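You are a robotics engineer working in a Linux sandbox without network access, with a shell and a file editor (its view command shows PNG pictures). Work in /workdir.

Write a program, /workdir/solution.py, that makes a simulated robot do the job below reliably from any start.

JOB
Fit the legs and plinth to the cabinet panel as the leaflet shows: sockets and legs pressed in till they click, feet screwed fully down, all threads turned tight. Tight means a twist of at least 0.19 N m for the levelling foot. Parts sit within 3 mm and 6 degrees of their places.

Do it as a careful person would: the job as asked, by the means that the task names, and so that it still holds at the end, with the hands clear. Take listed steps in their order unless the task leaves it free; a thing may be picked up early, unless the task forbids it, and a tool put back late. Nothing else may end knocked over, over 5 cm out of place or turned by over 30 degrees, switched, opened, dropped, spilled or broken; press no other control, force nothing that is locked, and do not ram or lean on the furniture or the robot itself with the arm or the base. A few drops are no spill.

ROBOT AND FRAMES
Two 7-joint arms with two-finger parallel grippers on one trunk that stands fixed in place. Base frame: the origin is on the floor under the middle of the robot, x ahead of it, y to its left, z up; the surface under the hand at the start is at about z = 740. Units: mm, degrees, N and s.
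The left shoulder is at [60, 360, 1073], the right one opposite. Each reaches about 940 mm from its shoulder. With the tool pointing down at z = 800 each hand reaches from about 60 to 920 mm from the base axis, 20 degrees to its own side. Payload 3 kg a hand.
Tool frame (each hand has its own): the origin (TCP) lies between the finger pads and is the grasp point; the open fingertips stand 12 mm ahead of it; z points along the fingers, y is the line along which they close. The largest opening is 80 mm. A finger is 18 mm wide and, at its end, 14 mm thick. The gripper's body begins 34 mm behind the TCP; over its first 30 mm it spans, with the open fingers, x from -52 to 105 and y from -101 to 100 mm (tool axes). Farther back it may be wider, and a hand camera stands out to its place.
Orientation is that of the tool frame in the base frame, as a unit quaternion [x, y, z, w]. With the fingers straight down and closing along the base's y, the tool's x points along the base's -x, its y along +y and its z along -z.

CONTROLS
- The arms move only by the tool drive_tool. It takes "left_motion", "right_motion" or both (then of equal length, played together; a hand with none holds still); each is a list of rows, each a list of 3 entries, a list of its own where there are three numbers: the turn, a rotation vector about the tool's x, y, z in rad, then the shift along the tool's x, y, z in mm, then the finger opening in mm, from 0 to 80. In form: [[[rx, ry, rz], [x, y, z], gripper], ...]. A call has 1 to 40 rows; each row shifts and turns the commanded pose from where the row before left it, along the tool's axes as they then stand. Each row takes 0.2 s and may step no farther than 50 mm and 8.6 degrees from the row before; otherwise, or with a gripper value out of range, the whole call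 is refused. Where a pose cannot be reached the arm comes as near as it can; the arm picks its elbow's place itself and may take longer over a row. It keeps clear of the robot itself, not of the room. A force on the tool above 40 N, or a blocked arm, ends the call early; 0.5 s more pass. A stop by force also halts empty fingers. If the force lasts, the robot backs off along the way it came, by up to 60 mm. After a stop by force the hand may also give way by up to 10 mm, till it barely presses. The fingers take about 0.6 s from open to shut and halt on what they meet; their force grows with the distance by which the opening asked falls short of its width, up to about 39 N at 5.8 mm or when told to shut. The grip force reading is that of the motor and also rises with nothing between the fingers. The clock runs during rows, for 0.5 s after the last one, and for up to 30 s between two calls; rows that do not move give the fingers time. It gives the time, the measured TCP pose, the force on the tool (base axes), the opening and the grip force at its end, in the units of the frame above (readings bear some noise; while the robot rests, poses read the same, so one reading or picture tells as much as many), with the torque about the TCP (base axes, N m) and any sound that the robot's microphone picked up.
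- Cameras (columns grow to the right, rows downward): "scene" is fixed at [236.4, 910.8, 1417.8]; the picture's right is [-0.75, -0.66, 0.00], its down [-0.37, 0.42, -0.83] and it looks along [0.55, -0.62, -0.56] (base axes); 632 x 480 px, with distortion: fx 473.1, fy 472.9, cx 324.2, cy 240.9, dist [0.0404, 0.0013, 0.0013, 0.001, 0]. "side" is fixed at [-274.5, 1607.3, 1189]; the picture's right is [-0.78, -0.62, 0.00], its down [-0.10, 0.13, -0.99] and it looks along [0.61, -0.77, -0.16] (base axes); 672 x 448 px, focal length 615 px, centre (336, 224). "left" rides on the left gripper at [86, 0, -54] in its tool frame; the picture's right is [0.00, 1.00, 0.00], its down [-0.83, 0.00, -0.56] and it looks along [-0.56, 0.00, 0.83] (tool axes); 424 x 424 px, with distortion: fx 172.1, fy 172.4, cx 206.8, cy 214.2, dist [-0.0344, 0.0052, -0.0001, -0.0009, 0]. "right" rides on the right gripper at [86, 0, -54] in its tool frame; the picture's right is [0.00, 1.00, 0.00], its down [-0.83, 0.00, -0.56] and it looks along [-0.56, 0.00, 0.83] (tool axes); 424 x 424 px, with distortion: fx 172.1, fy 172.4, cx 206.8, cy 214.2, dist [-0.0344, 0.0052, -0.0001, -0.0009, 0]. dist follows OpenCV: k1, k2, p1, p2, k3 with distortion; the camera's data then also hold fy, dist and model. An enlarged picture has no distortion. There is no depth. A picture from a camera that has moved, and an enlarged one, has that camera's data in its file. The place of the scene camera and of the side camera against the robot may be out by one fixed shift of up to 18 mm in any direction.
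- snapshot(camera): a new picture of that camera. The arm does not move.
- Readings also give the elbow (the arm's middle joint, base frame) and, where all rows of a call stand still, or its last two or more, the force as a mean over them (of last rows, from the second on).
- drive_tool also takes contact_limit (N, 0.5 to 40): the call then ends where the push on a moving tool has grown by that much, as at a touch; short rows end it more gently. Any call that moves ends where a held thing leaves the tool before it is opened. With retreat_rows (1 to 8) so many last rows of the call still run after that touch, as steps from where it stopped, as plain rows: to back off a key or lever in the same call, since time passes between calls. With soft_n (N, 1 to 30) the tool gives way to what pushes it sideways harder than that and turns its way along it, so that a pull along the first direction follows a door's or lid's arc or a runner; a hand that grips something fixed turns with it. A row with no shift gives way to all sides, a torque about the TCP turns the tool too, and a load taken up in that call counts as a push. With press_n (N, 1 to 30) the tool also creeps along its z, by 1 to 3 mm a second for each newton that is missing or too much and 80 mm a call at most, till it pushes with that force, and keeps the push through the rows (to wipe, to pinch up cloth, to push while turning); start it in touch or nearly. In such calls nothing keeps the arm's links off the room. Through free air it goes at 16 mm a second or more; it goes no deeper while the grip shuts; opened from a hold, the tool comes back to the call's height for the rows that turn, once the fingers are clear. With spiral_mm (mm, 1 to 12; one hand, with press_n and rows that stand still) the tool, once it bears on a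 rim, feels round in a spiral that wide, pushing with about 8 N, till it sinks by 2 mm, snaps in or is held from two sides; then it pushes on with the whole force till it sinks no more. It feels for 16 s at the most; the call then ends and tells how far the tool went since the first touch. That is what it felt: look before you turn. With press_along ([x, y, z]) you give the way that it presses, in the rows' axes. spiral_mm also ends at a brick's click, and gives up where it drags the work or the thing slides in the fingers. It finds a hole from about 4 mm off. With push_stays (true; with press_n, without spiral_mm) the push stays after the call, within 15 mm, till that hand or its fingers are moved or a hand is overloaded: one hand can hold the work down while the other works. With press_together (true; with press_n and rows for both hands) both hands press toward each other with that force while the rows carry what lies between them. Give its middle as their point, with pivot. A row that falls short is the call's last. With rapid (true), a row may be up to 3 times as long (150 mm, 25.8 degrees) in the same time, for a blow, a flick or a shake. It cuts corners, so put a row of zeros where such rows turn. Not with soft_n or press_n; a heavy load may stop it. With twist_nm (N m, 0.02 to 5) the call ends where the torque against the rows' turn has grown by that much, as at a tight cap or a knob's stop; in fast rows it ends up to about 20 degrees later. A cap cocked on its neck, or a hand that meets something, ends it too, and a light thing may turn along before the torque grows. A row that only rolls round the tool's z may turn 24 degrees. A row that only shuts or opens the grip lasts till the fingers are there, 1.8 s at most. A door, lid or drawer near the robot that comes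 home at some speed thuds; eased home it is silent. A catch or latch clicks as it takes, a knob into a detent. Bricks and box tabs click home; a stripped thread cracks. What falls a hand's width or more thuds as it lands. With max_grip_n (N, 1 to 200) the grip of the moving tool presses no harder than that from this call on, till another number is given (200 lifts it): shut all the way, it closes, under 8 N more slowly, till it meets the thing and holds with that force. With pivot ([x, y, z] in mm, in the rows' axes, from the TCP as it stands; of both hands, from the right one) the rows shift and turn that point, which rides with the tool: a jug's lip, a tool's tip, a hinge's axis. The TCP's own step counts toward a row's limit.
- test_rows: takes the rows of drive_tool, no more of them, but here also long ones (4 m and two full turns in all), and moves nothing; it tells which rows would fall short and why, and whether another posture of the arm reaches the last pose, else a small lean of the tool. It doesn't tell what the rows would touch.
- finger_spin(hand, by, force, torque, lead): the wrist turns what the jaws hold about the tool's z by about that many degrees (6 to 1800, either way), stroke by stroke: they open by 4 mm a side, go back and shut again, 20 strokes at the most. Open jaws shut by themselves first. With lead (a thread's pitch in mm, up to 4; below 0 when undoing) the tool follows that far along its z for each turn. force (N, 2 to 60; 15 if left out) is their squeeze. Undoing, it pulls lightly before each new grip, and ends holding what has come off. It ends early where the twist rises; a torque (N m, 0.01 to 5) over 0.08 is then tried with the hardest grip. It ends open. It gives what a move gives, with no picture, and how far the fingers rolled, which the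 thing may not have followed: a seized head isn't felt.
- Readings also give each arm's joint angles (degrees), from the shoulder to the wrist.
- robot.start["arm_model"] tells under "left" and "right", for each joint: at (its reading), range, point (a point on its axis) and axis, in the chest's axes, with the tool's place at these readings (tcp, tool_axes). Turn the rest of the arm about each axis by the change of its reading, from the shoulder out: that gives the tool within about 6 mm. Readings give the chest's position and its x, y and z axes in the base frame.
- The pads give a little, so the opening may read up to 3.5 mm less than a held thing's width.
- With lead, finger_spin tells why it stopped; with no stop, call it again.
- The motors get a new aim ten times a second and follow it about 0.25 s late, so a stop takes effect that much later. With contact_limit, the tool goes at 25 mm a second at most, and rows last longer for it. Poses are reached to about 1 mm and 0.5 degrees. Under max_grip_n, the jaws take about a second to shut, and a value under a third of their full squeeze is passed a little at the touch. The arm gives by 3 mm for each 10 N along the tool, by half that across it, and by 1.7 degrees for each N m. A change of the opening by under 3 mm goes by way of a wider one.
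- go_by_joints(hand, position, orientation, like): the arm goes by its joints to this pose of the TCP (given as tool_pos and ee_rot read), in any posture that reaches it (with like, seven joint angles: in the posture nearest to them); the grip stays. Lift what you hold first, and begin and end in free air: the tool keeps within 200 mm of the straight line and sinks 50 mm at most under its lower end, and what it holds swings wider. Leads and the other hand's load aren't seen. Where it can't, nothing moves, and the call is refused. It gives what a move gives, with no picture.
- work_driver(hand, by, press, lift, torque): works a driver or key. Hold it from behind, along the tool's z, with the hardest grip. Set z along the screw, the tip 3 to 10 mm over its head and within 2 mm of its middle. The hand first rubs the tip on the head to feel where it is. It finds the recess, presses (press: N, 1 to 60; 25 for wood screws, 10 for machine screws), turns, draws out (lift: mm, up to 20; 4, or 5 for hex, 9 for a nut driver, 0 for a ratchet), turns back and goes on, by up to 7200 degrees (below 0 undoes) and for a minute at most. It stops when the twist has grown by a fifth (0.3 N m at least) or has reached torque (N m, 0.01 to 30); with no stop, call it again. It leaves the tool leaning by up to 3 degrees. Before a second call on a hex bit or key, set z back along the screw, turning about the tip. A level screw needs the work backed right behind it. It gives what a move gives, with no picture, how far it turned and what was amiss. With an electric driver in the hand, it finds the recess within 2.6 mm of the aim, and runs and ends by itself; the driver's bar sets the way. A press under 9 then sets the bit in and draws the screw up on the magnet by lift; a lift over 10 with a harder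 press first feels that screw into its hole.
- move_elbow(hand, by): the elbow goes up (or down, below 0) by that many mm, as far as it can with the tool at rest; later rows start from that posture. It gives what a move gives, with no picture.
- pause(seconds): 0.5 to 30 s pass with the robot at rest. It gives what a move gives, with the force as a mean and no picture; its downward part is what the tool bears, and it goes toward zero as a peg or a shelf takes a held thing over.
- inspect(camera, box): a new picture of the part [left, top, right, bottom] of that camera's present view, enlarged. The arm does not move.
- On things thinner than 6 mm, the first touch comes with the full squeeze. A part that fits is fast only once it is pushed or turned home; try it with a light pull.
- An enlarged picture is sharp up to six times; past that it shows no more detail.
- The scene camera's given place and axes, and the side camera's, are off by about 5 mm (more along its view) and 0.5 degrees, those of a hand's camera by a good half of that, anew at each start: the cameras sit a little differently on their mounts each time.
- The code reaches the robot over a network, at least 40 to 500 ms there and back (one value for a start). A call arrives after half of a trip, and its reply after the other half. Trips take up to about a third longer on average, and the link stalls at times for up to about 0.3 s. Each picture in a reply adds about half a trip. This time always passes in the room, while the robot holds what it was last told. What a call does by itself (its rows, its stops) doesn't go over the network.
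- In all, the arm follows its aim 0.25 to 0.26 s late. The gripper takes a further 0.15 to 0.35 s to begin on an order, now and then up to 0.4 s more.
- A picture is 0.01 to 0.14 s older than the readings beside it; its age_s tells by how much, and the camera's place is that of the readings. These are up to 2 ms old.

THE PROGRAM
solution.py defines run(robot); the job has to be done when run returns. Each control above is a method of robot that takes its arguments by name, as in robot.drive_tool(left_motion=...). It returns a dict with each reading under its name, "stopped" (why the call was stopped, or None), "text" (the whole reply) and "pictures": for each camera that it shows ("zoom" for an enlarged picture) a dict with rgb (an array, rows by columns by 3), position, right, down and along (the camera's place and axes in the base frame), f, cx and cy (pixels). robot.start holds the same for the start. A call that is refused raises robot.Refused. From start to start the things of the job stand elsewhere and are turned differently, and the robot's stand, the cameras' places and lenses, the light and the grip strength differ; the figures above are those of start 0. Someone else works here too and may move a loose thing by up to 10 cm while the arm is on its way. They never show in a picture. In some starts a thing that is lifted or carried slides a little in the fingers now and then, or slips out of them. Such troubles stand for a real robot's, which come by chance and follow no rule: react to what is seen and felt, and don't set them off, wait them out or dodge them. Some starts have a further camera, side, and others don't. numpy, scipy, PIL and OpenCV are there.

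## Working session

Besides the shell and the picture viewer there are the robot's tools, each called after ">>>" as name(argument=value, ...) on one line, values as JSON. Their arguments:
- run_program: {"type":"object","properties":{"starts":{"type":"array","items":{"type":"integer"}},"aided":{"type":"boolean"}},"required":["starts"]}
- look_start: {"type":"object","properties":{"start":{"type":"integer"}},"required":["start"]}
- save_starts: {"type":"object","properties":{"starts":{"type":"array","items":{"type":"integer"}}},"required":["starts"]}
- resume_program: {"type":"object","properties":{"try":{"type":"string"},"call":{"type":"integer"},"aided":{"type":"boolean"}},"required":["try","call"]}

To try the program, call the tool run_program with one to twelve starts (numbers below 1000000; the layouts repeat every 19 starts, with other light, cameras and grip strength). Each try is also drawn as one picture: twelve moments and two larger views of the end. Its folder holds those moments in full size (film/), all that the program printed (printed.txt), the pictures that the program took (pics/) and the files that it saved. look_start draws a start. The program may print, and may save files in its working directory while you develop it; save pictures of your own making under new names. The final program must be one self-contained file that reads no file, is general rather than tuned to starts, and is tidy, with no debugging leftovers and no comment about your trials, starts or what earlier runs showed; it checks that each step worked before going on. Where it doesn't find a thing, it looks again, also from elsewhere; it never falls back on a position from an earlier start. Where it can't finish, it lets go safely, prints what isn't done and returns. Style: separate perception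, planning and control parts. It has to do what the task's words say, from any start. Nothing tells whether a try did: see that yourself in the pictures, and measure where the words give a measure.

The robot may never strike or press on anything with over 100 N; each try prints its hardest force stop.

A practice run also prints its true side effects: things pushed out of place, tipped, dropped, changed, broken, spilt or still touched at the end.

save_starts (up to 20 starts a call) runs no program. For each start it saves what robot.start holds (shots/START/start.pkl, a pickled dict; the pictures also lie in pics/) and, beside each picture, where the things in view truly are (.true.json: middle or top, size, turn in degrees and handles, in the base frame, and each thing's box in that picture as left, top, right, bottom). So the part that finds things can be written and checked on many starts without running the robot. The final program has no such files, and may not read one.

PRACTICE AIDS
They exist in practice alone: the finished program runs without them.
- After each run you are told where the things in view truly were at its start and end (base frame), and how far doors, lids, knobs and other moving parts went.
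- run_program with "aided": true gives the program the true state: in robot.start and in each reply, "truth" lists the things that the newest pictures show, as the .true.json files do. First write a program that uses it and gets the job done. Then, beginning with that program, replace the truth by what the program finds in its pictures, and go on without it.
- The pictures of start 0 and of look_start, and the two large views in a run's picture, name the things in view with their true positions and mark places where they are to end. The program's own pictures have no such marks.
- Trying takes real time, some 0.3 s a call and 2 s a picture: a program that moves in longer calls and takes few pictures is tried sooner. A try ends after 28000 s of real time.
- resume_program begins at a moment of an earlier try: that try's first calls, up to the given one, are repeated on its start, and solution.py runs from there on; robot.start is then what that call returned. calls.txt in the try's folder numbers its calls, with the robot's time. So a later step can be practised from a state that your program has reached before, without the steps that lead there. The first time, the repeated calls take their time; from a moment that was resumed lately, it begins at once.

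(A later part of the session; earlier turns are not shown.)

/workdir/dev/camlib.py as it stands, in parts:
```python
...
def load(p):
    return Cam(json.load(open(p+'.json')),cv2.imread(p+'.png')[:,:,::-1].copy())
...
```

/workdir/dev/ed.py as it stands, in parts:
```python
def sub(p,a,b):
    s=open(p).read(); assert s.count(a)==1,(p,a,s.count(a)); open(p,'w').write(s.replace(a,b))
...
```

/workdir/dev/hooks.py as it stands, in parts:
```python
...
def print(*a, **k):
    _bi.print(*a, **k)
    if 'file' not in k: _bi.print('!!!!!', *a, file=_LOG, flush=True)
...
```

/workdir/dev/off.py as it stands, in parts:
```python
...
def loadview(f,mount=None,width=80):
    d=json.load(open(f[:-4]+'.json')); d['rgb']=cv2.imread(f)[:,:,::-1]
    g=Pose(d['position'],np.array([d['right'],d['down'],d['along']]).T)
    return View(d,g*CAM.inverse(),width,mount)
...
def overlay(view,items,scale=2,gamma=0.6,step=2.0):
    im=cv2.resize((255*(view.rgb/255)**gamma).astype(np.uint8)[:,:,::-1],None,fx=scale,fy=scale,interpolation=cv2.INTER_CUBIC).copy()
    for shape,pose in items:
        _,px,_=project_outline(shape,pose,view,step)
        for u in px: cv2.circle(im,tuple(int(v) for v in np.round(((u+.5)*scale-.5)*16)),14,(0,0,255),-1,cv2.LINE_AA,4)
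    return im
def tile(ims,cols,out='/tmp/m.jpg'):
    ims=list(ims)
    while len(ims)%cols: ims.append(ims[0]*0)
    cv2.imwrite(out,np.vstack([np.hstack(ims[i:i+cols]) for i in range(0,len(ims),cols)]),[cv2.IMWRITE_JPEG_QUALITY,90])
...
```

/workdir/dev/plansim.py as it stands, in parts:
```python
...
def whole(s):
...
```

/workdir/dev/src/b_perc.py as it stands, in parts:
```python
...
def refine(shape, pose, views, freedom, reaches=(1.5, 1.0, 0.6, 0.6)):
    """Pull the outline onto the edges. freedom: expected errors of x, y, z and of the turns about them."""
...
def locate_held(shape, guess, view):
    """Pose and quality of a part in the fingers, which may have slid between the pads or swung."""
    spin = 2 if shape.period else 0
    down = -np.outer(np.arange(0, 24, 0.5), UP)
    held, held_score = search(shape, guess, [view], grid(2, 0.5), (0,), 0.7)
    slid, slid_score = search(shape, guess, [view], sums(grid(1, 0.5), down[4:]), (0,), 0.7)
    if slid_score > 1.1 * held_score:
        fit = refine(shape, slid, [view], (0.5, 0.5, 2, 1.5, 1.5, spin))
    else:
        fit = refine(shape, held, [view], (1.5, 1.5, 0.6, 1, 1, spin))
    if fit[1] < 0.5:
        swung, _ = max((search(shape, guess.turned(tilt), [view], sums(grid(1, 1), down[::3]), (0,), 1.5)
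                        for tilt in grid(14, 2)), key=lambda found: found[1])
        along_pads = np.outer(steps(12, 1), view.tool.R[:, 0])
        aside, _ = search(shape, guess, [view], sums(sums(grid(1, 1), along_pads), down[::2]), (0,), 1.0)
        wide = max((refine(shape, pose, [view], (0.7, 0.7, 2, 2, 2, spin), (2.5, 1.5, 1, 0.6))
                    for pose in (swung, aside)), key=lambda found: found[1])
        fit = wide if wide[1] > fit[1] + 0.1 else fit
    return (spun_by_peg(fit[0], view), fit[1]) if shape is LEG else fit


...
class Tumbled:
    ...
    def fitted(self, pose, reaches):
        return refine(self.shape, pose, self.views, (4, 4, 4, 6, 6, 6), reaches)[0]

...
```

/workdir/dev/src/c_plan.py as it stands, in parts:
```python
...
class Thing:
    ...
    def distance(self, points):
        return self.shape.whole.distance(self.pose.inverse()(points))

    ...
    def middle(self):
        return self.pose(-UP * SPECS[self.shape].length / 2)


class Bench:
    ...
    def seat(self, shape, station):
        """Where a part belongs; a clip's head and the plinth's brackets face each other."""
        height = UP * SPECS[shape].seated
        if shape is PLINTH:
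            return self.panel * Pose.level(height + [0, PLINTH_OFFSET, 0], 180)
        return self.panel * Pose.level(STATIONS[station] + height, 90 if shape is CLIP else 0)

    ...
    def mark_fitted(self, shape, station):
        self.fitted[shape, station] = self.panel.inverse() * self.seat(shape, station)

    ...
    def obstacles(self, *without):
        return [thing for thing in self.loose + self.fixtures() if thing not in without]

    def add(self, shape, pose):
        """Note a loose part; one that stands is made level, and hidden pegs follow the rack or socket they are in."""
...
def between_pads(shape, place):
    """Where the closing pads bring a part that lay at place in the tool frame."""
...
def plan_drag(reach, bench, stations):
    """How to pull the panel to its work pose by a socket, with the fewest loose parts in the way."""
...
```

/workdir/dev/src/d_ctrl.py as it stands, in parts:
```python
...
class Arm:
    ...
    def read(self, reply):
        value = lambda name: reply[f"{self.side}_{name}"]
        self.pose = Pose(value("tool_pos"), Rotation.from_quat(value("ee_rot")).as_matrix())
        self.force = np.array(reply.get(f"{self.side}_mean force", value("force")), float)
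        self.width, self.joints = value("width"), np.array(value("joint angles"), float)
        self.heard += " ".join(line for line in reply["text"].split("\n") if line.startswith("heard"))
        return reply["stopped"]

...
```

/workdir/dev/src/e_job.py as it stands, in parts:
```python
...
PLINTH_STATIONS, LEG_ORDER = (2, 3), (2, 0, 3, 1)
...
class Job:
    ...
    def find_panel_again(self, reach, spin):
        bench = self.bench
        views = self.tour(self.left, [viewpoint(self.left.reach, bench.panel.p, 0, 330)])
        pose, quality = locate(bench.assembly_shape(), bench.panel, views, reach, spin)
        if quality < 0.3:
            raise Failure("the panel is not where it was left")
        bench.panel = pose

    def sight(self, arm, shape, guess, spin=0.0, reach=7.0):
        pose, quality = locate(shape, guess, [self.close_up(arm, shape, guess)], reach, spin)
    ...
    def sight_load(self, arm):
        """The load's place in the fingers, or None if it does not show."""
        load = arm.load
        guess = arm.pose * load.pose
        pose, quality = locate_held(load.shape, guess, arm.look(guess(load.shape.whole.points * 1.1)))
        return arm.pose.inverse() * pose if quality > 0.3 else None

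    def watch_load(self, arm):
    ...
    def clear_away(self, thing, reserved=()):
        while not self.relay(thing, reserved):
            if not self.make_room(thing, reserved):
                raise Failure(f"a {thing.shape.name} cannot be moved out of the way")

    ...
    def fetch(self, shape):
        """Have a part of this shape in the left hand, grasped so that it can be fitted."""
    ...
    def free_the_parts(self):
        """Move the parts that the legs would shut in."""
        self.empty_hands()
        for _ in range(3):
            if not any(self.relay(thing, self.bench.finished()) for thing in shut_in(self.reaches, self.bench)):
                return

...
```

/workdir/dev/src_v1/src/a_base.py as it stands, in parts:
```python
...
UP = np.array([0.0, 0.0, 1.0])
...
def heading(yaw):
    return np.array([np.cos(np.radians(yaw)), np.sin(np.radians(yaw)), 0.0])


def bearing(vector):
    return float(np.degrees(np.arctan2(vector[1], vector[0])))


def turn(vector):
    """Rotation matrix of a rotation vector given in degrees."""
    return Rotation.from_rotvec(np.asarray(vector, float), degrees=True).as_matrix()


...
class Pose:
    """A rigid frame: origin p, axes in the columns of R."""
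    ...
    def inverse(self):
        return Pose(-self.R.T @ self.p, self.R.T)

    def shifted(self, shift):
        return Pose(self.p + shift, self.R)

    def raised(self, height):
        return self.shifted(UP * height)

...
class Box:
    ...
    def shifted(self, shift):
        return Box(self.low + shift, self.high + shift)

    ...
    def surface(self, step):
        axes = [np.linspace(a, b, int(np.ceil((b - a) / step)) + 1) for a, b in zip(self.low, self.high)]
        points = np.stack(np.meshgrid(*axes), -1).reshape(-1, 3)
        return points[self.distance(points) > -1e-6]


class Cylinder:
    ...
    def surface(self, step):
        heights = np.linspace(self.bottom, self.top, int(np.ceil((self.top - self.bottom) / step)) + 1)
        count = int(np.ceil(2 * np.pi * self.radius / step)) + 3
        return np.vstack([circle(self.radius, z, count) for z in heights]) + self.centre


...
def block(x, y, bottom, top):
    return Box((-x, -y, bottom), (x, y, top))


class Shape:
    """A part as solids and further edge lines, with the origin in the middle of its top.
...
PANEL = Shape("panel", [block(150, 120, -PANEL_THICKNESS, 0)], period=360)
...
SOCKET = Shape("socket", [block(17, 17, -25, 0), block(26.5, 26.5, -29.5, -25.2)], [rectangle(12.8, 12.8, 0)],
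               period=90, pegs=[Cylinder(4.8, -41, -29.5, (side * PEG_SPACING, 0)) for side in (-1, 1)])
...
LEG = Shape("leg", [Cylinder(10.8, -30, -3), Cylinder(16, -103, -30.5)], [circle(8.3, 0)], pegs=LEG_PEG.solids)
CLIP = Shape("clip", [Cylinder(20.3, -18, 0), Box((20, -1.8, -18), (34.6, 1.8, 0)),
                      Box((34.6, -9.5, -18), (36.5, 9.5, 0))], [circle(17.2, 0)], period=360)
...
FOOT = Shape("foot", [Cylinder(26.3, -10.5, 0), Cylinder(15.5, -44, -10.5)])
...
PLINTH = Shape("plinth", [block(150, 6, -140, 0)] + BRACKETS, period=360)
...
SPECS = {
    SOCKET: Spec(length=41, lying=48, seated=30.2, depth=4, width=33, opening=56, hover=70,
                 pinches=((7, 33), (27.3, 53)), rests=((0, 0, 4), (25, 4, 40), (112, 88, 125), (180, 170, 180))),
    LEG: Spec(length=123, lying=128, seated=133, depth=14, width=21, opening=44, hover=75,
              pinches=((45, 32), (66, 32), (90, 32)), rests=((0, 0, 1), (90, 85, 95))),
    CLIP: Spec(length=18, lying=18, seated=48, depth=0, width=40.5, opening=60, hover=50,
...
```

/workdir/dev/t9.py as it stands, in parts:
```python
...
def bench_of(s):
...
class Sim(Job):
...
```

```bash
cd /workdir; cat dev/ed.py dev/off.py dev/x_slip.py dev/sum.sh; echo ------; cat dev/hooks.py; echo -----; sed -n 1,60p dev/plansim.py; cat dev/t9.py; cat dev/build.py
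```

```text
def sub(p,a,b):
    s=open(p).read(); assert s.count(a)==1,(p,a,s.count(a)); open(p,'w').write(s.replace(a,b))
def between(p,a,b,new):
    s=open(p).read(); i=s.index(a); j=s.index(b,i) if b else len(s); open(p,'w').write(s[:i]+new+s[j:])
A,B,C,D,E=[f'/workdir/dev/src/{n}.py' for n in 'a_base b_perc c_plan d_ctrl e_job'.split()]
H='/workdir/dev/hooks.py'
import sys,glob,json,os,time
import numpy as np, cv2
np.set_printoptions(suppress=True,precision=2,linewidth=200)
_src=''.join(open(f).read() for f in sorted(glob.glob('/workdir/dev/src/[a-y]_*.py')))
exec(compile(_src,'sol','exec'),globals())
CAM=Pose([86,0,-54],np.array([[0,1,0],[-.827,0,-.562],[-.562,0,.827]]).T)
def loadview(f,mount=None,width=80):
    d=json.load(open(f[:-4]+'.json')); d['rgb']=cv2.imread(f)[:,:,::-1]
    g=Pose(d['position'],np.array([d['right'],d['down'],d['along']]).T)
    return View(d,g*CAM.inverse(),width,mount)
def pics(run,kind): return [f for f in sorted(glob.glob(f'{run}/pics/*_{kind}.png'),key=lambda f:int(os.path.basename(f).split('_')[0])) if not os.path.basename(f).startswith('000')]
def truth(s):
    seen={}
    for f in glob.glob(f'/workdir/shots/{s%19}/pics/*.true.json'):
        for t in json.load(open(f))['things']: seen[(t['name'],tuple(t['centre']))]=t
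    return list(seen.values())
def overlay(view,items,scale=2,gamma=0.6,step=2.0):
    im=cv2.resize((255*(view.rgb/255)**gamma).astype(np.uint8)[:,:,::-1],None,fx=scale,fy=scale,interpolation=cv2.INTER_CUBIC).copy()
    for shape,pose in items:
        _,px,_=project_outline(shape,pose,view,step)
        for u in px: cv2.circle(im,tuple(int(v) for v in np.round(((u+.5)*scale-.5)*16)),14,(0,0,255),-1,cv2.LINE_AA,4)
    return im
def tile(ims,cols,out='/tmp/m.jpg'):
    ims=list(ims)
    while len(ims)%cols: ims.append(ims[0]*0)
    cv2.imwrite(out,np.vstack([np.hstack(ims[i:i+cols]) for i in range(0,len(ims),cols)]),[cv2.IMWRITE_JPEG_QUALITY,90])
STARTS=(0,1,2,4,5,6,8,11,12,14,15,17)


# fault injection: let go of loads part way through a carry
_DROPS = dict(socket=0.10, leg=0.10, clip=0.55, foot=0.22, plinth=0.0)
_MOST = dict(socket=1, leg=1, clip=3, foot=2, plinth=0)
_carry0 = Job.carry
_RNG = []
def _carry(self, arm, goal):
    if not _RNG: _RNG.append(np.random.default_rng(int(self.left.lens.rgb.sum())))
    rng, name = _RNG[0], arm.load.shape.name
    if _MOST[name] > 0 and rng.random() < _DROPS[name]:
        _MOST[name] -= 1
        route = self.route(arm, goal); k = int(np.clip(rng.uniform(0.15, 1.15) * len(route), 1, len(route)))
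        arm.move(*route[:k], step=32, rest=0, contact_limit=4)
        _log('   DROP', name, (arm.pose * arm.load.pose).p, k, len(route))
        w = arm.width; arm.load = None; arm.grip(min(80, w + 8)); arm.aim = arm.pose
        raise Slipped(f"the {name} was let go")
    return _carry0(self, arm, goal)
Job.carry = _carry
#!/bin/bash
for d in /workdir/runs/$1_start*; do echo "== ${d##*_start} $(grep -h 'VERDICT' $d/log.txt | cut -c9-) $(grep -h '^END' $d/log.txt | cut -c4-)"; grep -n -B1 '!!!!!' $d/log.txt | grep -v 'All parts\|^--' | grep '!!!!!' | cut -c1-110; done
------


# ---------------- development hooks ----------------
import time as _time, pickle as _pickle, traceback as _tb
np.set_printoptions(suppress=True, precision=2, linewidth=250)
_LOG = open('log.txt', 'w'); _S = dict(n=0, clock=0, truth=[], job=None, k=0)
def _log(*a): print(*a, file=_LOG, flush=True)
class _Robot:
    def __init__(s, r): s.r = r; s.start = r.start; s.Refused = r.Refused
    def __getattr__(s, name):
        def call(**k):
            r = getattr(s.r, name)(**k); _S['n'] += 1; _S['clock'] = r.get('clock', _S['clock']); _S['reply'] = r
            if r.get('truth') and name in ('snapshot', 'inspect'): _S['truth'] = r['truth']
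            if name == 'finger_spin': _log('   spin', r['stopped'], [l for l in r['text'].split('\n') if l.startswith(('fingers', 'strokes', 'heard'))], r['left_tool_pos'])
            return r
        return call
_drive = Arm.drive
def _d(self, poses, **k):
    _S['drv'] = 1
    try: return _drive(self, poses, **k)
    finally:
        r = _S['reply']; g = poses[-1]; y, l = attitude(g)
        _log(f"{_S['n']:4d} {self.side[0]} n{len(poses)} {g.p.round(1)} y{y:.0f} l{np.linalg.norm(l):.1f} e{(self.pose.p - g.p).round(1)} a{self.pose.angle_to(g):.1f} F{self.force.round(1)} w{self.width} j{self.joints[[0,1,2,4]].round().astype(int).tolist()}".replace(', ', ','), *k.values(), (r['stopped'] or '').replace('the force on the tool changed by as much as was asked','CONTACT').replace('stopped in ','').split(';')[0][:70], *[l for l in r['text'].split('\n') if l.startswith('heard')])
Arm.drive = _d
def _true(shape, pose):
    n = {'leg': 'tube', 'panel': 'panel', 'plinth': 'cabinet plinth'}.get(shape.name, shape.name)
    T = [t for t in _S['truth'] if n in t['name']]
    if not T: return ''
    c = pose({'clip': [8, 0, -9], 'plinth': [0, 3, -70], 'panel': [0, 0, -9]}.get(shape.name, -UP * SPECS[shape].length / 2 if shape in SPECS else np.zeros(3)))
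    t = min(T, key=lambda t: np.linalg.norm(c - t['centre']))
    return f"est-true {c - t['centre']} yaw {wrap(pose.yaw - t['yaw'], 90):.1f} truetilt {t['tilt']}"
def _wrapfit(name):
    f = globals()[name]
    def g(shape, guess, views, *a, **k):
        p, q = f(shape, guess, views, *a, **k)
        if not _S.get('quiet'):
            _log(f"{_S['n']:4d}   {name} {shape.name} {p.p} d{p.p - guess.p} yaw{p.yaw:.1f} dang{p.angle_to(guess):.1f} tilt{p.tilt:.1f} q{q:.2f}", _true(shape, p))
            vs = views if isinstance(views, list) else [views]
            _pickle.dump(dict(n=_S['n'], shape=shape.name, guess=(guess.p, guess.R), pose=(p.p, p.R), q=q, cam=(vs[-1].camera.p, vs[-1].camera.R), screens=[(s.name, x.p, x.R) for s, x in vs[-1].screens], width=_S["job"].left.width if _S["job"] else 80), _FITS); _FITS.flush()
        return p, q
    globals()[name] = g
_FITS = open('fits.pkl', 'wb')
_wrapfit('locate'); _wrapfit('locate_held')
_wp = Job.watch_plinth
def _w(self, g):
    p = _wp(self, g); _log('   watch', p.p, p.p - g.p, Rotation.from_matrix(p.R @ g.R.T).as_rotvec(degrees=True), _true(PLINTH, p)); return p
Job.watch_plinth = _w
def _quiet(name):
    f = globals()[name]
    def g(*a, **k):
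        _S['quiet'] = True
        try: return f(*a, **k)
        finally: _S['quiet'] = False
    globals()[name] = g
_quiet('sight_holes')
_cal = calibrate
def calibrate(*a):
    m, p, e = _cal(*a); _log('   calibrate', len(a[1]), m.p, Rotation.from_matrix(m.R).as_rotvec(degrees=True), p.p, round(p.yaw, 2), round(e, 2)); return m, p, e
_steps = Job.steps
def _state(job):
    P = lambda p: (p.p, p.R); T = lambda t: t and (t.shape.name, P(t.pose), t.shape.solids[0].low if t.shape.name == 'rack' else 0); b = job.bench
    return dict(panel=b.panel and P(b.panel), fitted=[(s.name, k, P(p)) for (s, k), p in b.fitted.items()], loose=[T(t) for t in b.loose], racks=[T(t) for t in b.racks],
                arms={a.side: (P(a.aim), P(a.mount), a.opening, T(a.load)) for a in (job.left, job.right)}, n=_S['n'])
def _st(self):
    _S['job'] = self
    if _RESUME: _restore(self, _RESUME)
    for name, step in _steps(self):
        if _RESUME and _RESUME['step']:
            if name != _RESUME['step']: continue
            _RESUME['step'] = None
        if name == _STOP: return
        yield name, step
_att = Job.attempt
def _at(self, name, step):
    _log('=====', name, 'call', _S['n'], 'clock', _S['clock'], 'cpu', round(_time.process_time()))
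    _pickle.dump((name, _state(self)), _STATES); _STATES.flush()
    return _att(self, name, step)
Job.attempt = _at
_STATES = open('states.pkl', 'wb')
Job.steps = _st
def _restore(job, st):
    SH = {s.name: s for s in SPECS}; P = lambda p: Pose(*p); b = job.bench
    T = lambda t: t and Thing(SH[t[0]] if t[0] != 'rack' else Shape('rack', [block(-t[2][0], -t[2][1], t[2][2], 0) if np.ndim(t[2]) else block(t[2], 32, -26, 0)]), P(t[1]))
    _S['n'] = st['n'] + 2
    b.panel = P(st['panel']); b.fitted = {(SH[s], k): P(p) for s, k, p in st['fitted']}; b.loose = [T(t) for t in st['loose']]; b.racks = [T(t) for t in st['racks']]
    for a in (job.left, job.right):
        aim, m, a.opening, load = st['arms'][a.side]; a.aim, a.mount, a.load = P(aim), P(m), T(load); assert not load
def _truth():
    r = _S['robot'].r.snapshot(camera='scene'); _S['n'] += 1; _S['all'] = r.get('truth', [])
    _log('   TRUTH', *[f"{t['name'].split()[-1]}{[int(c) for c in t['centre']]}y{t['yaw']:.0f}t{t['tilt']:.0f}".replace(' ', '') for t in r.get('truth', [])])
_sa = Job.take_stock
def _wd(self):
    _S['job'] = self; _truth(); _sa(self); _log('   stock', *[f"{t.shape.name}{t.pose.p.round().astype(int)}y{t.pose.yaw:.0f}t{t.pose.tilt:.0f}" for t in self.bench.loose])
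Job.take_stock = _wd
_DUMP = open('views.pkl', 'wb')
def _dump(kind, shape, views, **more):
    V = [dict(png=cv2.imencode('.png', v.rgb.astype(np.uint8))[1], given=(v.given.p, v.given.R), cam=(v.camera.p, v.camera.R), f=v.focal, c=v.centre, dist=v.dist, tool=(v.screens[0][1].p, v.screens[0][1].R), screens=[(s.name, x.p, x.R) for s, x in v.screens[1:]]) for v in views]
    _pickle.dump(dict(kind=kind, n=_S['n'], shape=shape.name, views=V, state=_state(_S['job']), truth=_S.get('all'), **more), _DUMP); _DUMP.flush()
_str = strays
def strays(*a):
    r = _str(*a); _dump('strays', a[0], a[1]); _log('   STRAYS', a[0].name, *[p.round() for p in r]); return r
_fnd = Tumbled.find
def _fn(self, near):
    p, q = _fnd(self, near); _dump('tumbled', next(s for s in SPECS if s.whole is self.shape), self.views, near=near); _log('   TUMBLED', self.shape.name, p(self.middle), 'tilt', round(p.tilt, 1), 'q', round(q, 2), _true(next(s for s in SPECS if s.whole is self.shape), p)); return p, q
Tumbled.find = _fn
_plr = plan_relay
def plan_relay(reaches, thing, *a):
    t0 = _time.process_time(); r = _plr(reaches, thing, *a)
    d = lambda t: f"y{attitude(t)[0]:.0f} l{np.linalg.norm(attitude(t)[1]):.0f}"
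    _log('   RELAY', thing.shape.name, thing.middle.round(), f't{thing.pose.tilt:.0f}', r and ('LR'[reaches.index(r[0])], d(r[1].tool), r[1].width, '->', r[2].p.round().tolist(), d(r[2] * r[1].load.pose.inverse()), round(r[2].tilt), r[1].rest), f'{_time.process_time() - t0:.0f}s'); return r
_unw = Arm.unwind
def _un(self):
    j = self.joints; _unw(self); _log('   UNWIND', self.side, j, self.joints, self.pose.p)
Arm.unwind = _un
_pck = Job.pick
def _pk(self, arm, g):
    _log('   PICK', arm.side, g.thing.shape.name, g.thing.middle.round(), 'final' * g.final); return _pck(self, arm, g)
Job.pick = _pk
import builtins as _bi
def print(*a, **k):
    _bi.print(*a, **k)
    if 'file' not in k: _bi.print('!!!!!', *a, file=_LOG, flush=True)
def _verdict():
    T = _S['robot'].r.snapshot(camera='scene').get('truth')
    if not T: return
    pan = next(t for t in T if 'panel' in t['name']); P = Pose.level(np.add(pan['centre'], [0, 0, 9]), pan['yaw']).inverse(); out = []
    for key, places in dict(socket=STATIONS + [0, 0, 9.7], tube=STATIONS + [0, 0, 72], clip=STATIONS[2:] + [0, 8, 39], foot=STATIONS + [0, 0, 127.5], cabinet_plinth=np.array([[0, 102, 70]])).items():
        Q = np.array([P(t['centre']) for t in T if key.replace('_', ' ') in t['name']]).reshape(-1, 3)
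        out.append(f"{key}:{len(Q)} " + (f"{np.linalg.norm(Q[:, None] - places, axis=2).min(1).max():.1f}" if len(Q) else ''))
    _log('VERDICT', *out, 'clip yaws', [round(wrap(t['yaw'] - pan['yaw'] - 90)) for t in T if 'clip' in t['name']])
_run = run
def run(robot):
    _S['robot'] = _Robot(robot)
    try: _run(_S['robot'])
    except Exception: _log(_tb.format_exc()); _bi.print(_tb.format_exc()[-150:])
    try: _verdict()
    except Exception: _log(_tb.format_exc())
    _log('END call', _S['n'], 'clock', _S['clock'], 'cpu', round(_time.process_time()))
-----
exec(open('/workdir/dev/t9.py').read())
def whole(s):
    b=s.bench; d=plan_drag(L,b,range(4)); res=[Thing(PANEL,p) for p in d.path[::4]+d.path[-1:]]
    for t in d.blockers: s.clear_away(t,res)
    b.panel=d.path[-1]
    if hasattr(s,'free_the_parts'): s.free_the_parts()
    s.log.append('|')
    for sh,sts in ((SOCKET,range(4)),(LEG,range(4)),(CLIP,(2,3)),(FOOT,(2,0,3,1))):
        for k in sts:
            s.fetch(sh); t=tool_for(L,b.seat(sh,k),s.left.load)
            if t is None: raise Failure('noplace %s'%sh.name)
            s.left.load=None; b.mark_fitted(sh,k)
    s.pick_plinth(); t=tool_for(R,b.seat(PLINTH,0),s.right.load); s.log.append('P'+desc(t))
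def one(k):
    j=Sim(bench_of(k)); t0=time.time()
    try: whole(j)
    except Failure as e: j.log.append('FAIL '+str(e))
    print(k,*j.log,round(time.time()-t0),flush=True)
if __name__=='__main__':
    from multiprocessing import Pool
    with Pool(2) as p: p.map(one,[int(a) for a in sys.argv[1:]] or range(19),1)
exec(open('/workdir/dev/off.py').read())
import pickle
st=pickle.load(open('shots/0/start.pkl','rb')); L,R=Reach(st,'left'),Reach(st,'right')
def bench_of(s):
    b=Bench()
    for t in truth(s):
        c=np.array(t['centre']); n=t['name']
        if 'panel' in n: b.panel=Pose.level((*c[:2],758),t['yaw'])
        elif 'clip' in n: b.loose.append(Thing(CLIP,Pose.level(np.r_[c[:2],758]-8*heading(t['yaw']),t['yaw'])))
        elif 'foot' in n: b.loose.append(Thing(FOOT,Pose((*c[:2],784))))
        elif 'socket' in n: b.loose.append(Thing(SOCKET,Pose((*c[:2],788))))
        elif 'tube' in n: b.loose.append(Thing(LEG,Pose((*c[:2],868))))
        elif 'plinth' in n: b.loose.append(Thing(PLINTH,Pose((732,-210,886))))
    b.racks=racks_under(b.loose,740); T,b.loose=b.loose,[]
    for t in T: b.add(t.shape,t.pose)
    return b
def desc(g):
    if g is None: return '-'
    y,l=attitude(g); return f'{y:.0f}/{np.linalg.norm(l):.0f}'
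class FA:
    def __init__(s,side): s.side=side; s.reach=Reach(st,side); s.load=None; s.aim=tool_pose(PARKING[side],0); s.width=80
class Sim(Job):
    def __init__(s,b): s.arms=s.left,s.right=FA('left'),FA('right'); s.reaches=[a.reach for a in s.arms]; s.bench=b; s.log=[]
    def pick(s,arm,g):
        thing=g.thing; s.bench.loose.remove(thing); arm.load=g.load; arm.grasp=g; arm.aim=g.tool
        if thing.shape not in (SOCKET,LEG) or not g.final or thing.pose.tilt>1: s.log.append(arm.side[0].upper()+thing.shape.name[0]+desc(g.tool))
    def set_down(s,arm,p):
        tool=p*arm.load.pose.inverse(); assert arm.reach.allows(tool); sh=arm.load.shape; t=p.tilt
        if t>1: p=on_table(sh,p.turned(swing(UP,p.R[:,2])*(arm.grasp.rest/t-1)),np.r_[Thing(sh,p).middle[:2],740])
        s.bench.add(sh,p); arm.load=None; s.log.append('>%d,%d'%tuple(p.p[:2])+(f'[{desc(tool)} t{t:.0f}]' if t>1 else ''))
"""build.py [final] | [stop=NAME] [resume=RUN:STEP] [extra=FILE]"""
import sys,glob,pickle,base64
src=''.join(open(f).read() for f in sorted(glob.glob('/workdir/dev/src/[a-y]_*.py')))
o=dict(a.split('=',1) for a in sys.argv[1:] if '=' in a)
if 'final' not in sys.argv:
    res='None'
    if 'resume' in o:
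        run,step=o['resume'].split(':'); f=open(f'/workdir/runs/{run}/states.pkl','rb')
        while True:
            name,st=pickle.load(f)
            if name==step: break
        st['step']=step; print('resume at call',st['n'])
        res='__import__("pickle").loads(__import__("base64").b64decode(%r))'%base64.b64encode(pickle.dumps(st))
    if 'extra' in o: src+='\n'+open(o['extra']).read()
    src+=f'\n_STOP={o.get("stop")!r}\n_RESUME={res}\n'+open('/workdir/dev/hooks.py').read()
open('/workdir/solution.py','w').write(src); compile(src,'s','exec')
```

```bash
cd /workdir; python - <<'EOF'
exec(open('dev/ed.py').read())
sub(B,"    if fit[1] < 0.5:\n","    if fit[1] < 0.5 and shape is not PLINTH:\n")
sub(E,"""        return arm.pose.inverse() * pose if quality > 0.3 else None
""","""        if quality < 0.3:
            return None
        place = arm.pose.inverse() * pose
        return between_pads(PLINTH, place) if load.shape is PLINTH else place
""")
EOF
cat > dev/mc.py <<'EOF'
"""Monte Carlo of resting poses of dropped parts against the planner. mc.py SHAPE first last"""
exec(open('/workdir/dev/t9.py').read())
ORDER={SOCKET:range(4),LEG:LEG_ORDER,CLIP:(2,3),FOOT:LEG_ORDER}
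def stage(layout,shape,k):
    j=Sim(bench_of(layout)); b=j.bench
    d=plan_drag(L,b,range(4)); res=[Thing(PANEL,p) for p in d.path[::4]+d.path[-1:]]
    for t in d.blockers: j.clear_away(t,res)
    b.panel=d.path[-1]; j.free_the_parts()
    for sh,sts in ORDER.items():
        for i,s in enumerate(sts):
            j.fetch(sh); src=j.left.grasp.thing.pose; j.left.load=None
            if sh is shape and i==k: j.log=[]; return j,src,b.seat(sh,s)
            b.mark_fitted(sh,s)
def settle(shape,pose,things,rng):
    pts=shape.whole.surface(7); mid=-UP*SPECS[shape].length*{LEG:.52,FOOT:.35,SOCKET:.55}.get(shape,.5)
    near=[t for t in things if t.distance(pose(mid)*[1,1,0]+UP*755)<200]
    def gap(p):
        q=p(pts); return min([q[:,2].min()-740]+[t.distance(q).min() for t in near])
    while (g:=gap(pose))>0.3: pose=pose.raised(-g*.9)
    roll=heading(rng.uniform(0,360))*0.04*(rng.random()<.6)
    cost=lambda p:p(mid)@(UP+roll)
    for sp in np.r_[np.full(1500,2.0),np.geomspace(2,.1,700)]:
        c=pose(mid); R=turn(rng.normal(0,sp,3)); p=Pose(c+rng.normal(0,sp*.6,3)+R@(pose.p-c),R@pose.R)
        g=gap(p)
        if g<0: p=p.raised(-g); g=gap(p)
        if g>-0.05 and cost(p)<cost(pose): pose=p
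    return pose
def sample_case(a):
    name,seed=a; shape=next(s for s in SPECS if s.name==name); rng=np.random.default_rng(seed)
    k=int(rng.integers(len(ORDER[shape]))); j,src,dst=stage(seed%19,shape,k); b=j.bench
    t=rng.uniform(0,1); c=src.p+(dst.p-src.p)*t+rng.normal(0,35,3); c[2]=1000
    R=turn(UP*rng.uniform(0,360))@turn([90,0,0])@turn(UP*rng.uniform(0,360)) if shape is LEG else Rotation.random(random_state=rng).as_matrix()
    pose=settle(shape,Pose(c,R)*Pose(UP*SPECS[shape].length/2),b.obstacles(),rng)
    P=lambda p:(p.p,p.R); T=lambda t:(t.shape.name,P(t.pose),t.shape.solids[0].low)
    return dict(seed=seed,shape=name,pose=P(pose),panel=P(b.panel),fitted=[(s.name,k,P(p)) for (s,k),p in b.fitted.items()],loose=[T(t) for t in b.loose],layout=seed%19)
def load_case(c):
    SH={s.name:s for s in SPECS}; b=bench_of(c['layout']); b.panel=Pose(*c['panel'])
    b.fitted={(SH[s],k):Pose(*p) for s,k,p in c['fitted']}; b.loose=[Thing(SH[t[0]],Pose(*t[1])) for t in c['loose']]
    b.add(SH[c['shape']],Pose(*c['pose'])); return Sim(b),b.loose[-1]
def try_case(c):
    j,t=load_case(c); t0=time.time(); shape=t.shape; n=sum(x.shape is shape for x in j.bench.loose); k=0
    try:
        for s in [s for s in ORDER[shape] if (shape,s) not in j.bench.fitted]:
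            j.fetch(shape); j.left.load=None; j.bench.mark_fitted(shape,s)
        ok='ok'
    except Failure as e: ok='FAIL'
    return (c['seed'],ok,t.middle.round().astype(int).tolist(),f'tilt{t.pose.tilt:.0f} ax{bearing(t.pose.R[:,2]):.0f} n{n}',' '.join(j.log),f'{time.time()-t0:.0f}s')
if __name__=='__main__':
    from multiprocessing import Pool
    name=sys.argv[1]; f=f'/workdir/dev/cases_{name}.pkl'
    with Pool(2) as p:
        if sys.argv[2]=='make': pickle.dump(p.map(sample_case,[(name,s) for s in range(int(sys.argv[3]))],1),open(f,'wb'))
        else:
            C=pickle.load(open(f,'rb'))
            if sys.argv[3:]: C=[c for c in C if str(c['seed']) in sys.argv[3:]]
            for r in p.imap(try_case,C): print(*r,flush=True)
EOF
export OMP_NUM_THREADS=1 OPENBLAS_NUM_THREADS=1; time python dev/mc.py leg make 6; time python dev/mc.py leg try
```

```text
multiprocessing.pool.RemoteTraceback: 
"""
Traceback (most recent call last):
  File "/workdir/dev/mc.py", line 35, in sample_case
    return dict(seed=seed,shape=name,pose=P(pose),panel=P(b.panel),fitted=[(s.name,k,P(p)) for (s,k),p in b.fitted.items()],loose=[T(t) for t in b.loose],layout=seed%19)
                                                                                                                                   ~^^^
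  File "/workdir/dev/mc.py", line 34, in <lambda>
    P=lambda p:(p.p,p.R); T=lambda t:(t.shape.name,P(t.pose),t.shape.solids[0].low)
                                                             ^^^^^^^^^^^^^^^^^^^^^
AttributeError: 'Cylinder' object has no attribute 'low'
"""

The above exception was the direct cause of the following exception:

Traceback (most recent call last):
  File "/workdir/dev/mc.py", line 52, in <module>
    if sys.argv[2]=='make': pickle.dump(p.map(sample_case,[(name,s) for s in range(int(sys.argv[3]))],1),open(f,'wb'))
                                        ~~~~~^^^^^^^^^^^^^^^^^^^^^^^^^^^^^^^^^^^^^^^^^^^^^^^^^^^^^^^^^^^
AttributeError: 'Cylinder' object has no attribute 'low'

real	0m44.019s
user	1m20.030s
sys	0m0.258s
Traceback (most recent call last):
  File "/workdir/dev/mc.py", line 54, in <module>
    C=pickle.load(open(f,'rb'))
                  ~~~~^^^^^^^^
FileNotFoundError: [Errno 2] No such file or directory: '/workdir/dev/cases_leg.pkl'

real	0m1.241s
user	0m0.969s
sys	0m0.203s
```

```bash
cd /workdir; sed -i 's/T=lambda t:(t.shape.name,P(t.pose),t.shape.solids\[0\].low)/T=lambda t:(t.shape.name,P(t.pose))/' dev/mc.py
export OMP_NUM_THREADS=1 OPENBLAS_NUM_THREADS=1; time python dev/mc.py leg make 60 2>&1 | tail -3
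```

```text
real	6m45.437s
user	12m52.447s
sys	0m0.410s
```

```bash
cd /workdir; export OMP_NUM_THREADS=1 OPENBLAS_NUM_THREADS=1; time python dev/mc.py leg try > /tmp/leg0.txt 2>&1; grep -c ' ok ' /tmp/leg0.txt; grep FAIL /tmp/leg0.txt | cut -c1-150
```

```text
Still running in the background as job /tmp/bash_jobs.1000/f4d7e7796abd (pid 10051).
```

```bash
cat /tmp/leg0.txt | cut -c1-170
```

```text
0 ok [793, 468, 776] tilt95 ax-114 n1 Ll66/30 >650,670 6s
1 FAIL [845, 206, 771] tilt104 ax42 n3 Rp-0/0 >732,-360 75s
2 FAIL [721, 357, 756] tilt90 ax168 n1 Rp-0/0 >732,-360 38s
3 ok [794, 450, 774] tilt90 ax62 n1 Ll-118/28 >590,790 6s
4 FAIL [735, 350, 756] tilt90 ax19 n2 Rp-0/0 >732,-360 69s
5 ok [600, 214, 774] tilt90 ax57 n2 Ll57/0 >652,844[117/0 t90] Ll117/35 >590,790 47s
6 ok [614, 411, 774] tilt90 ax41 n3 Ll41/30 >590,790[41/59 t1] 7s
7 FAIL [624, 257, 774] tilt90 ax-119 n1 Rp-0/0 >732,-360 91s
8 FAIL [524, 128, 756] tilt90 ax89 n2 Rp-0/0 >732,-360 71s
9 ok [647, 484, 777] tilt97 ax-101 n3 Ll-101/40 >650,670[-71/56 t1] 7s
10 FAIL [749, 488, 756] tilt90 ax-2 n1 Rp-0/0 >732,-360 31s
11 ok [759, 341, 766] tilt76 ax-128 n4 Ll52/19 >630,670 6s
12 ok [617, 184, 774] tilt90 ax-9 n2 Rl-9/0 >748,-368[-39/0 t90] Rl-39/35 >590,-129 11s
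13 ok [657, 320, 772] tilt74 ax-94 n1 Ll86/10 >630,670 6s
14 ok [635, 326, 770] tilt110 ax105 n4 Ll-75/15 >683,729[-75/4 t91] Ll105/35 >650,690 10s
15 FAIL [575, 342, 756] tilt90 ax-14 n1 Rp-0/0 >732,-360 36s
16 ok [708, 385, 768] tilt108 ax-87 n2 Ll-87/10 >703,608[-87/9 t89] Ll-87/35 >630,670 9s
17 ok [715, 424, 774] tilt90 ax45 n2 Ll45/0 >716,729[75/0 t90] Ll-105/25 >650,668 11s
18 ok [697, 341, 767] tilt104 ax89 n1 Ll89/15 >701,731[89/1 t90] Ll-91/25 >650,670 9s
19 ok [638, 136, 787] tilt72 ax-166 n2 Rl14/25 >650,-90 4s
20 ok [768, 421, 774] tilt90 ax-65 n1 Ll-65/0 >654,845[115/0 t90] Ll115/30 >590,791 11s
21 ok [687, 435, 774] tilt90 ax-102 n3 Ll78/25 >650,668 5s
22 ok [742, 460, 776] tilt95 ax-101 n1 Ll79/30 >590,750 7s
23 ok [729, 194, 774] tilt90 ax-145 n4 Ll-145/35 >630,670 9s
24 ok [692, 417, 774] tilt90 ax116 n3 Ll-64/0 >633,845[-64/0 t90] Ll116/35 >590,790 11s
25 FAIL [735, 484, 756] tilt90 ax-9 n2 Rp-0/0 >732,-360 36s
26 ok [806, 497, 779] tilt83 ax118 n1 Ll-62/20 >630,670 5s
27 FAIL [703, 363, 756] tilt90 ax-161 n4 Rp-0/0 >732,-360 95s
28 FAIL [562, 196, 774] tilt90 ax30 n2 Rl30/0 >730,-383[-60/0 t90] Rl120/0 >730,-383[120/0 t90] Rl120/0 >730,-383[120/0 t90] Rl120/0 >730,-383[120/0 t90] Rl120/0 >730,-38
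29 ok [724, 374, 767] tilt107 ax-89 n1 Ll91/0 >639,851[-89/17 t90] Ll-89/25 >630,789 16s
30 FAIL [644, 347, 756] tilt90 ax-162 n4 Rp-0/0 >732,-360 107s
31 ok [767, 459, 775] tilt91 ax-56 n2 Ll-56/0 >783,608[-86/1 t90] Ll-86/35 >770,670 25s
32 FAIL [675, 354, 756] tilt90 ax-158 n1 Rp-0/0 >732,-360 55s
33 ok [719, 364, 756] tilt90 ax24 n1 Ll-156/13 >706,731[-96/5 t90] Ll-96/25 >650,670[114/64 t1] 18s
34 ok [868, 204, 766] tilt76 ax-167 n4 Ll13/10 >650,670[103/65 t1] 4s
35 ok [738, 378, 767] tilt106 ax-82 n4 Ll-82/5 >702,727[68/12 t89] Ll-112/25 >630,670[128/64 t1] 12s
36 ok [715, 434, 774] tilt90 ax76 n3 Ll76/0 >714,729[76/0 t90] Ll-104/25 >650,668 10s
37 ok [657, 280, 774] tilt90 ax55 n4 Ll-125/25 >630,670 7s
38 ok [726, 435, 774] tilt90 ax-85 n4 Ll95/25 >650,670 6s
39 FAIL [715, 361, 756] tilt90 ax-158 n1 Rp-0/0 >732,-360 57s
40 ok [625, 284, 774] tilt90 ax-96 n2 Ll84/0 >693,608[84/0 t90] Ll-96/35 >650,670 12s
41 ok [648, 261, 774] tilt90 ax52 n2 Ll52/0 >702,741[-128/0 t90] Ll-128/35 >590,790 24s
42 ok [718, 379, 767] tilt107 ax-107 n4 Ll73/15 >641,687[-17/2 t90] Ll-17/25 >650,670[103/64 t1] 11s
```

```bash
cd /workdir; sleep 200; tail -n 17 /tmp/leg0.txt | grep FAIL | cut -c1-120; grep -c ' ok ' /tmp/leg0.txt; wc -l /tmp/leg0.txt
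```

```text
43 FAIL [733, 479, 756] tilt90 ax1 n2 Rp-0/0 >732,-360 49s
44 FAIL [735, 481, 756] tilt90 ax177 n2 Rp-0/0 >732,-360 39s
48 FAIL [727, 359, 756] tilt90 ax-155 n4 Rp-0/0 >732,-360 96s
51 FAIL [719, 492, 756] tilt90 ax1 n3 Rp-0/0 >732,-360 51s
52 FAIL [667, 368, 756] tilt90 ax-167 n1 Rp-0/0 >732,-360 58s
53 FAIL [689, 344, 756] tilt90 ax172 n1 Rp-0/0 >732,-360 54s
56 FAIL [796, 572, 756] tilt90 ax-6 n3 Rp-0/0 >732,-360 44s
37
57 /tmp/leg0.txt
```

```bash
cd /workdir; ls runs/034_start1009/pics | tr '\n' ' ' | cut -c1-2500; python - <<'EOF'
import json
for t in json.load(open('/workdir/shots/0/pics/'+[f for f in __import__('os').listdir('/workdir/shots/0/pics') if 'scene.true' in f][0]))['things']: print(t['name'],t['centre'],t['size'],t['yaw'])
EOF
```

```text
000_left.json 000_left.png 000_right.json 000_right.png 000_scene.json 000_scene.png 000_side.json 000_side.png 001_left.json 001_left.png 002_right.json 002_right.png 006_left.json 006_left.png 008_left.json 008_left.png 011_left.json 011_left.png 019_left.json 019_left.png 021_left.json 021_left.png 024_left.json 024_left.png 026_left.json 026_left.png 030_right.json 030_right.png 033_right.json 033_right.png 036_right.json 036_right.png 039_right.json 039_right.png 041_right.json 041_right.png 044_right.json 044_right.png 048_zoom.json 048_zoom.png 056_zoom.json 056_zoom.png 059_zoom.json 059_zoom.png 060_zoom.json 060_zoom.png 086_left.json 086_left.png 088_left.json 088_left.png 090_left.json 090_left.png 094_right.json 094_right.png 096_right.json 096_right.png 098_right.json 098_right.png 100_left.json 100_left.png 104_zoom.json 104_zoom.png 115_left.json 115_left.png 118_zoom.json 118_zoom.png 124_zoom.json 124_zoom.png 127_zoom.json 127_zoom.png 128_zoom.json 128_zoom.png 150_zoom.json 150_zoom.png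 156_zoom.json 156_zoom.png 162_left.json 162_left.png 164_left.json 164_left.png 166_left.json 166_left.png 169_left.json 169_left.png 172_right.json 172_right.png 174_right.json 174_right.png 176_right.json 176_right.png 177_left.json 177_left.png 181_zoom.json 181_zoom.png 183_zoom.json 183_zoom.png 185_zoom.json 185_zoom.png 188_zoom.json 188_zoom.png 194_zoom.json 194_zoom.png 196_zoom.json 196_zoom.png 197_zoom.json 197_zoom.png 234_left.json 234_left.png 243_left.json 243_left.png 245_left.json 245_left.png 247_left.json 247_left.png 251_right.json 251_right.png 253_right.json 253_right.png 255_right.json 255_right.png 256_left.json 256_left.png 259_zoom.json 259_zoom.png 265_zoom.json 265_zoom.png 268_zoom.json 268_zoom.png 269_zoom.json 269_zoom.png 290_zoom.json 290_zoom.png 296_zoom.json 296_zoom.png 298_zoom.json 298_zoom.png 299_zoom.json 299_zoom.png 330_zoom.json 330_zoom.png 336_zoom.json 336_zoom.png 339_zoom.json 339_zoom.png 340_zoom.json 340_zoom.png 353_zoom.json 353_zoom.png 359_zoom.json 359_zoom.png 362_zoom.json 362_zoom.png 363_zoom.json 363_zoom.png 375_zoom.json 375_zoom.png 381_zoom.json 381_zoom.png 387_left.json 387_left.png 389_left.json 389_left.png 391_left.json 391_left.png 393_left.json 393_left.png 396_right.json 396_right.png 398_right.json 398_right.png 400_right.json 400_right.png 401_left.json 401_left.png 405_zoom.json 405_zoom.png 407_zoom.json 407_zoom.png 409_zoom.json 409_zoom.png 411_zoom.json 411_zoom.png 4
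cabinet bottom panel [765.0, 187.0, 749.0] [300.0, 240.0, 18.0] -80.0
plinth clip [579.0, -23.0, 749.0] [58.0, 42.0, 18.0] -91.0
plinth clip [586.0, -149.0, 749.0] [58.0, 42.0, 18.0] -93.0
cabinet plinth [732.0, -207.0, 816.0] [18.0, 300.0, 140.0] -90.0
leg socket [611.0, 430.0, 767.0] [54.0, 54.0, 41.0] -90.0
leg tube [613.0, 530.0, 806.0] [32.0, 32.0, 123.0] -90.0
levelling foot [697.0, -37.0, 762.0] [54.0, 54.0, 44.0] -77.0
leg socket [695.0, 430.0, 767.0] [54.0, 54.0, 41.0] -90.0
leg tube [689.0, 530.0, 806.0] [32.0, 32.0, 123.0] -90.0
levelling foot [711.0, -141.0, 762.0] [54.0, 54.0, 44.0] -85.0
leg socket [779.0, 430.0, 767.0] [54.0, 54.0, 41.0] -90.0
leg tube [765.0, 530.0, 806.0] [32.0, 32.0, 123.0] -90.0
levelling foot [842.0, -39.0, 762.0] [54.0, 54.0, 44.0] -101.0
leg socket [863.0, 430.0, 767.0] [54.0, 54.0, 41.0] -90.0
leg tube [841.0, 530.0, 806.0] [32.0, 32.0, 123.0] -90.0
levelling foot [821.0, -125.0, 762.0] [54.0, 54.0, 44.0] -77.0
```

```bash
cd /workdir; cat > /tmp/v.py <<'EOF'
exec(open('/workdir/dev/off.py').read())
r='runs/034_start1009/pics/'
ims=[]
for n in (405,407,409):
    v=loadview(r+f'{n}_zoom.png'); im=overlay(v,[],1); ims.append(cv2.resize(im,(600,600)))
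tile(ims,3)
EOF
python /tmp/v.py
```

```text
(no output)
```

View /tmp/m.jpg

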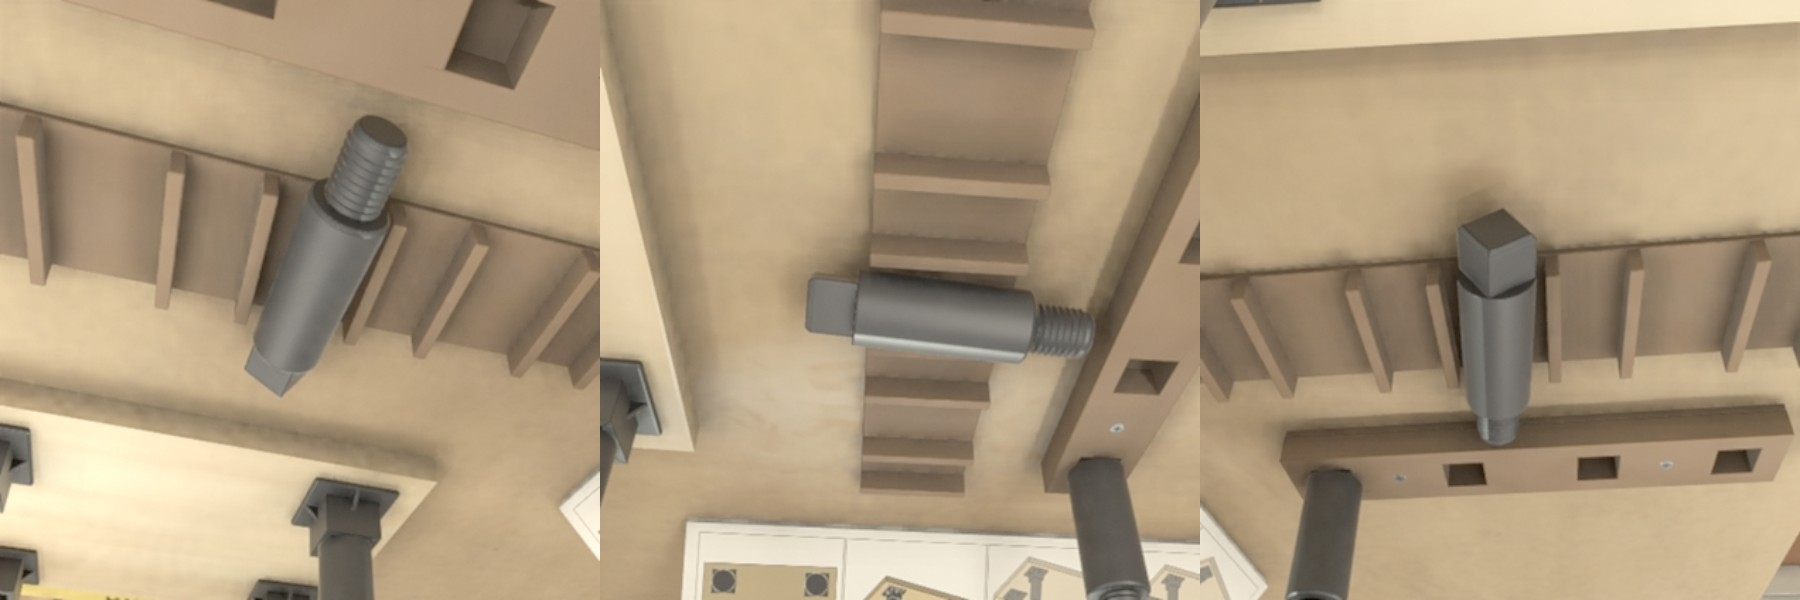

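```bash
cd /workdir; cat > /tmp/v.py <<'EOF'
exec(open('/workdir/dev/off.py').read())
r='runs/034_start1009/pics/'
ims=[]
S=Shape('r',[block(126+27,32,0,4)]+[block(2,32,4,18).shifted((x+s*24,0,0)) for x in (-126,-42,42,126) for s in (-1,1)])
LR=Shape('r',[block(114+27,22,0,25)])
for n in (405,407,409):
    v=loadview(r+f'{n}_zoom.png'); v.screens=[]
    p,q=refine(S,Pose((737,430,740)),[v],(3,3,1,0,0,1),(4,3,2,1)); p2,q2=refine(LR,Pose((727,530,740)),[v],(3,3,1,0,0,1),(4,3,2,1)); print(p.p,q,p2.p,q2)
    im=overlay(v,[(S,p),(LR,p2)],1,step=3); ims.append(cv2.resize(im,(600,600)))
tile(ims,3)
EOF
python /tmp/v.py
```

```text
[738.15 430.82 739.33] 0.3035074413568097 [726.99 532.33 739.89] 0.4840820585189639
[738.46 429.81 738.36] 0.2811941100771727 [721.63 529.25 738.12] 0.5020427994810873
[739.03 428.4  740.12] 0.3254973743309009 [726.76 529.54 736.41] 0.614648671899334
```

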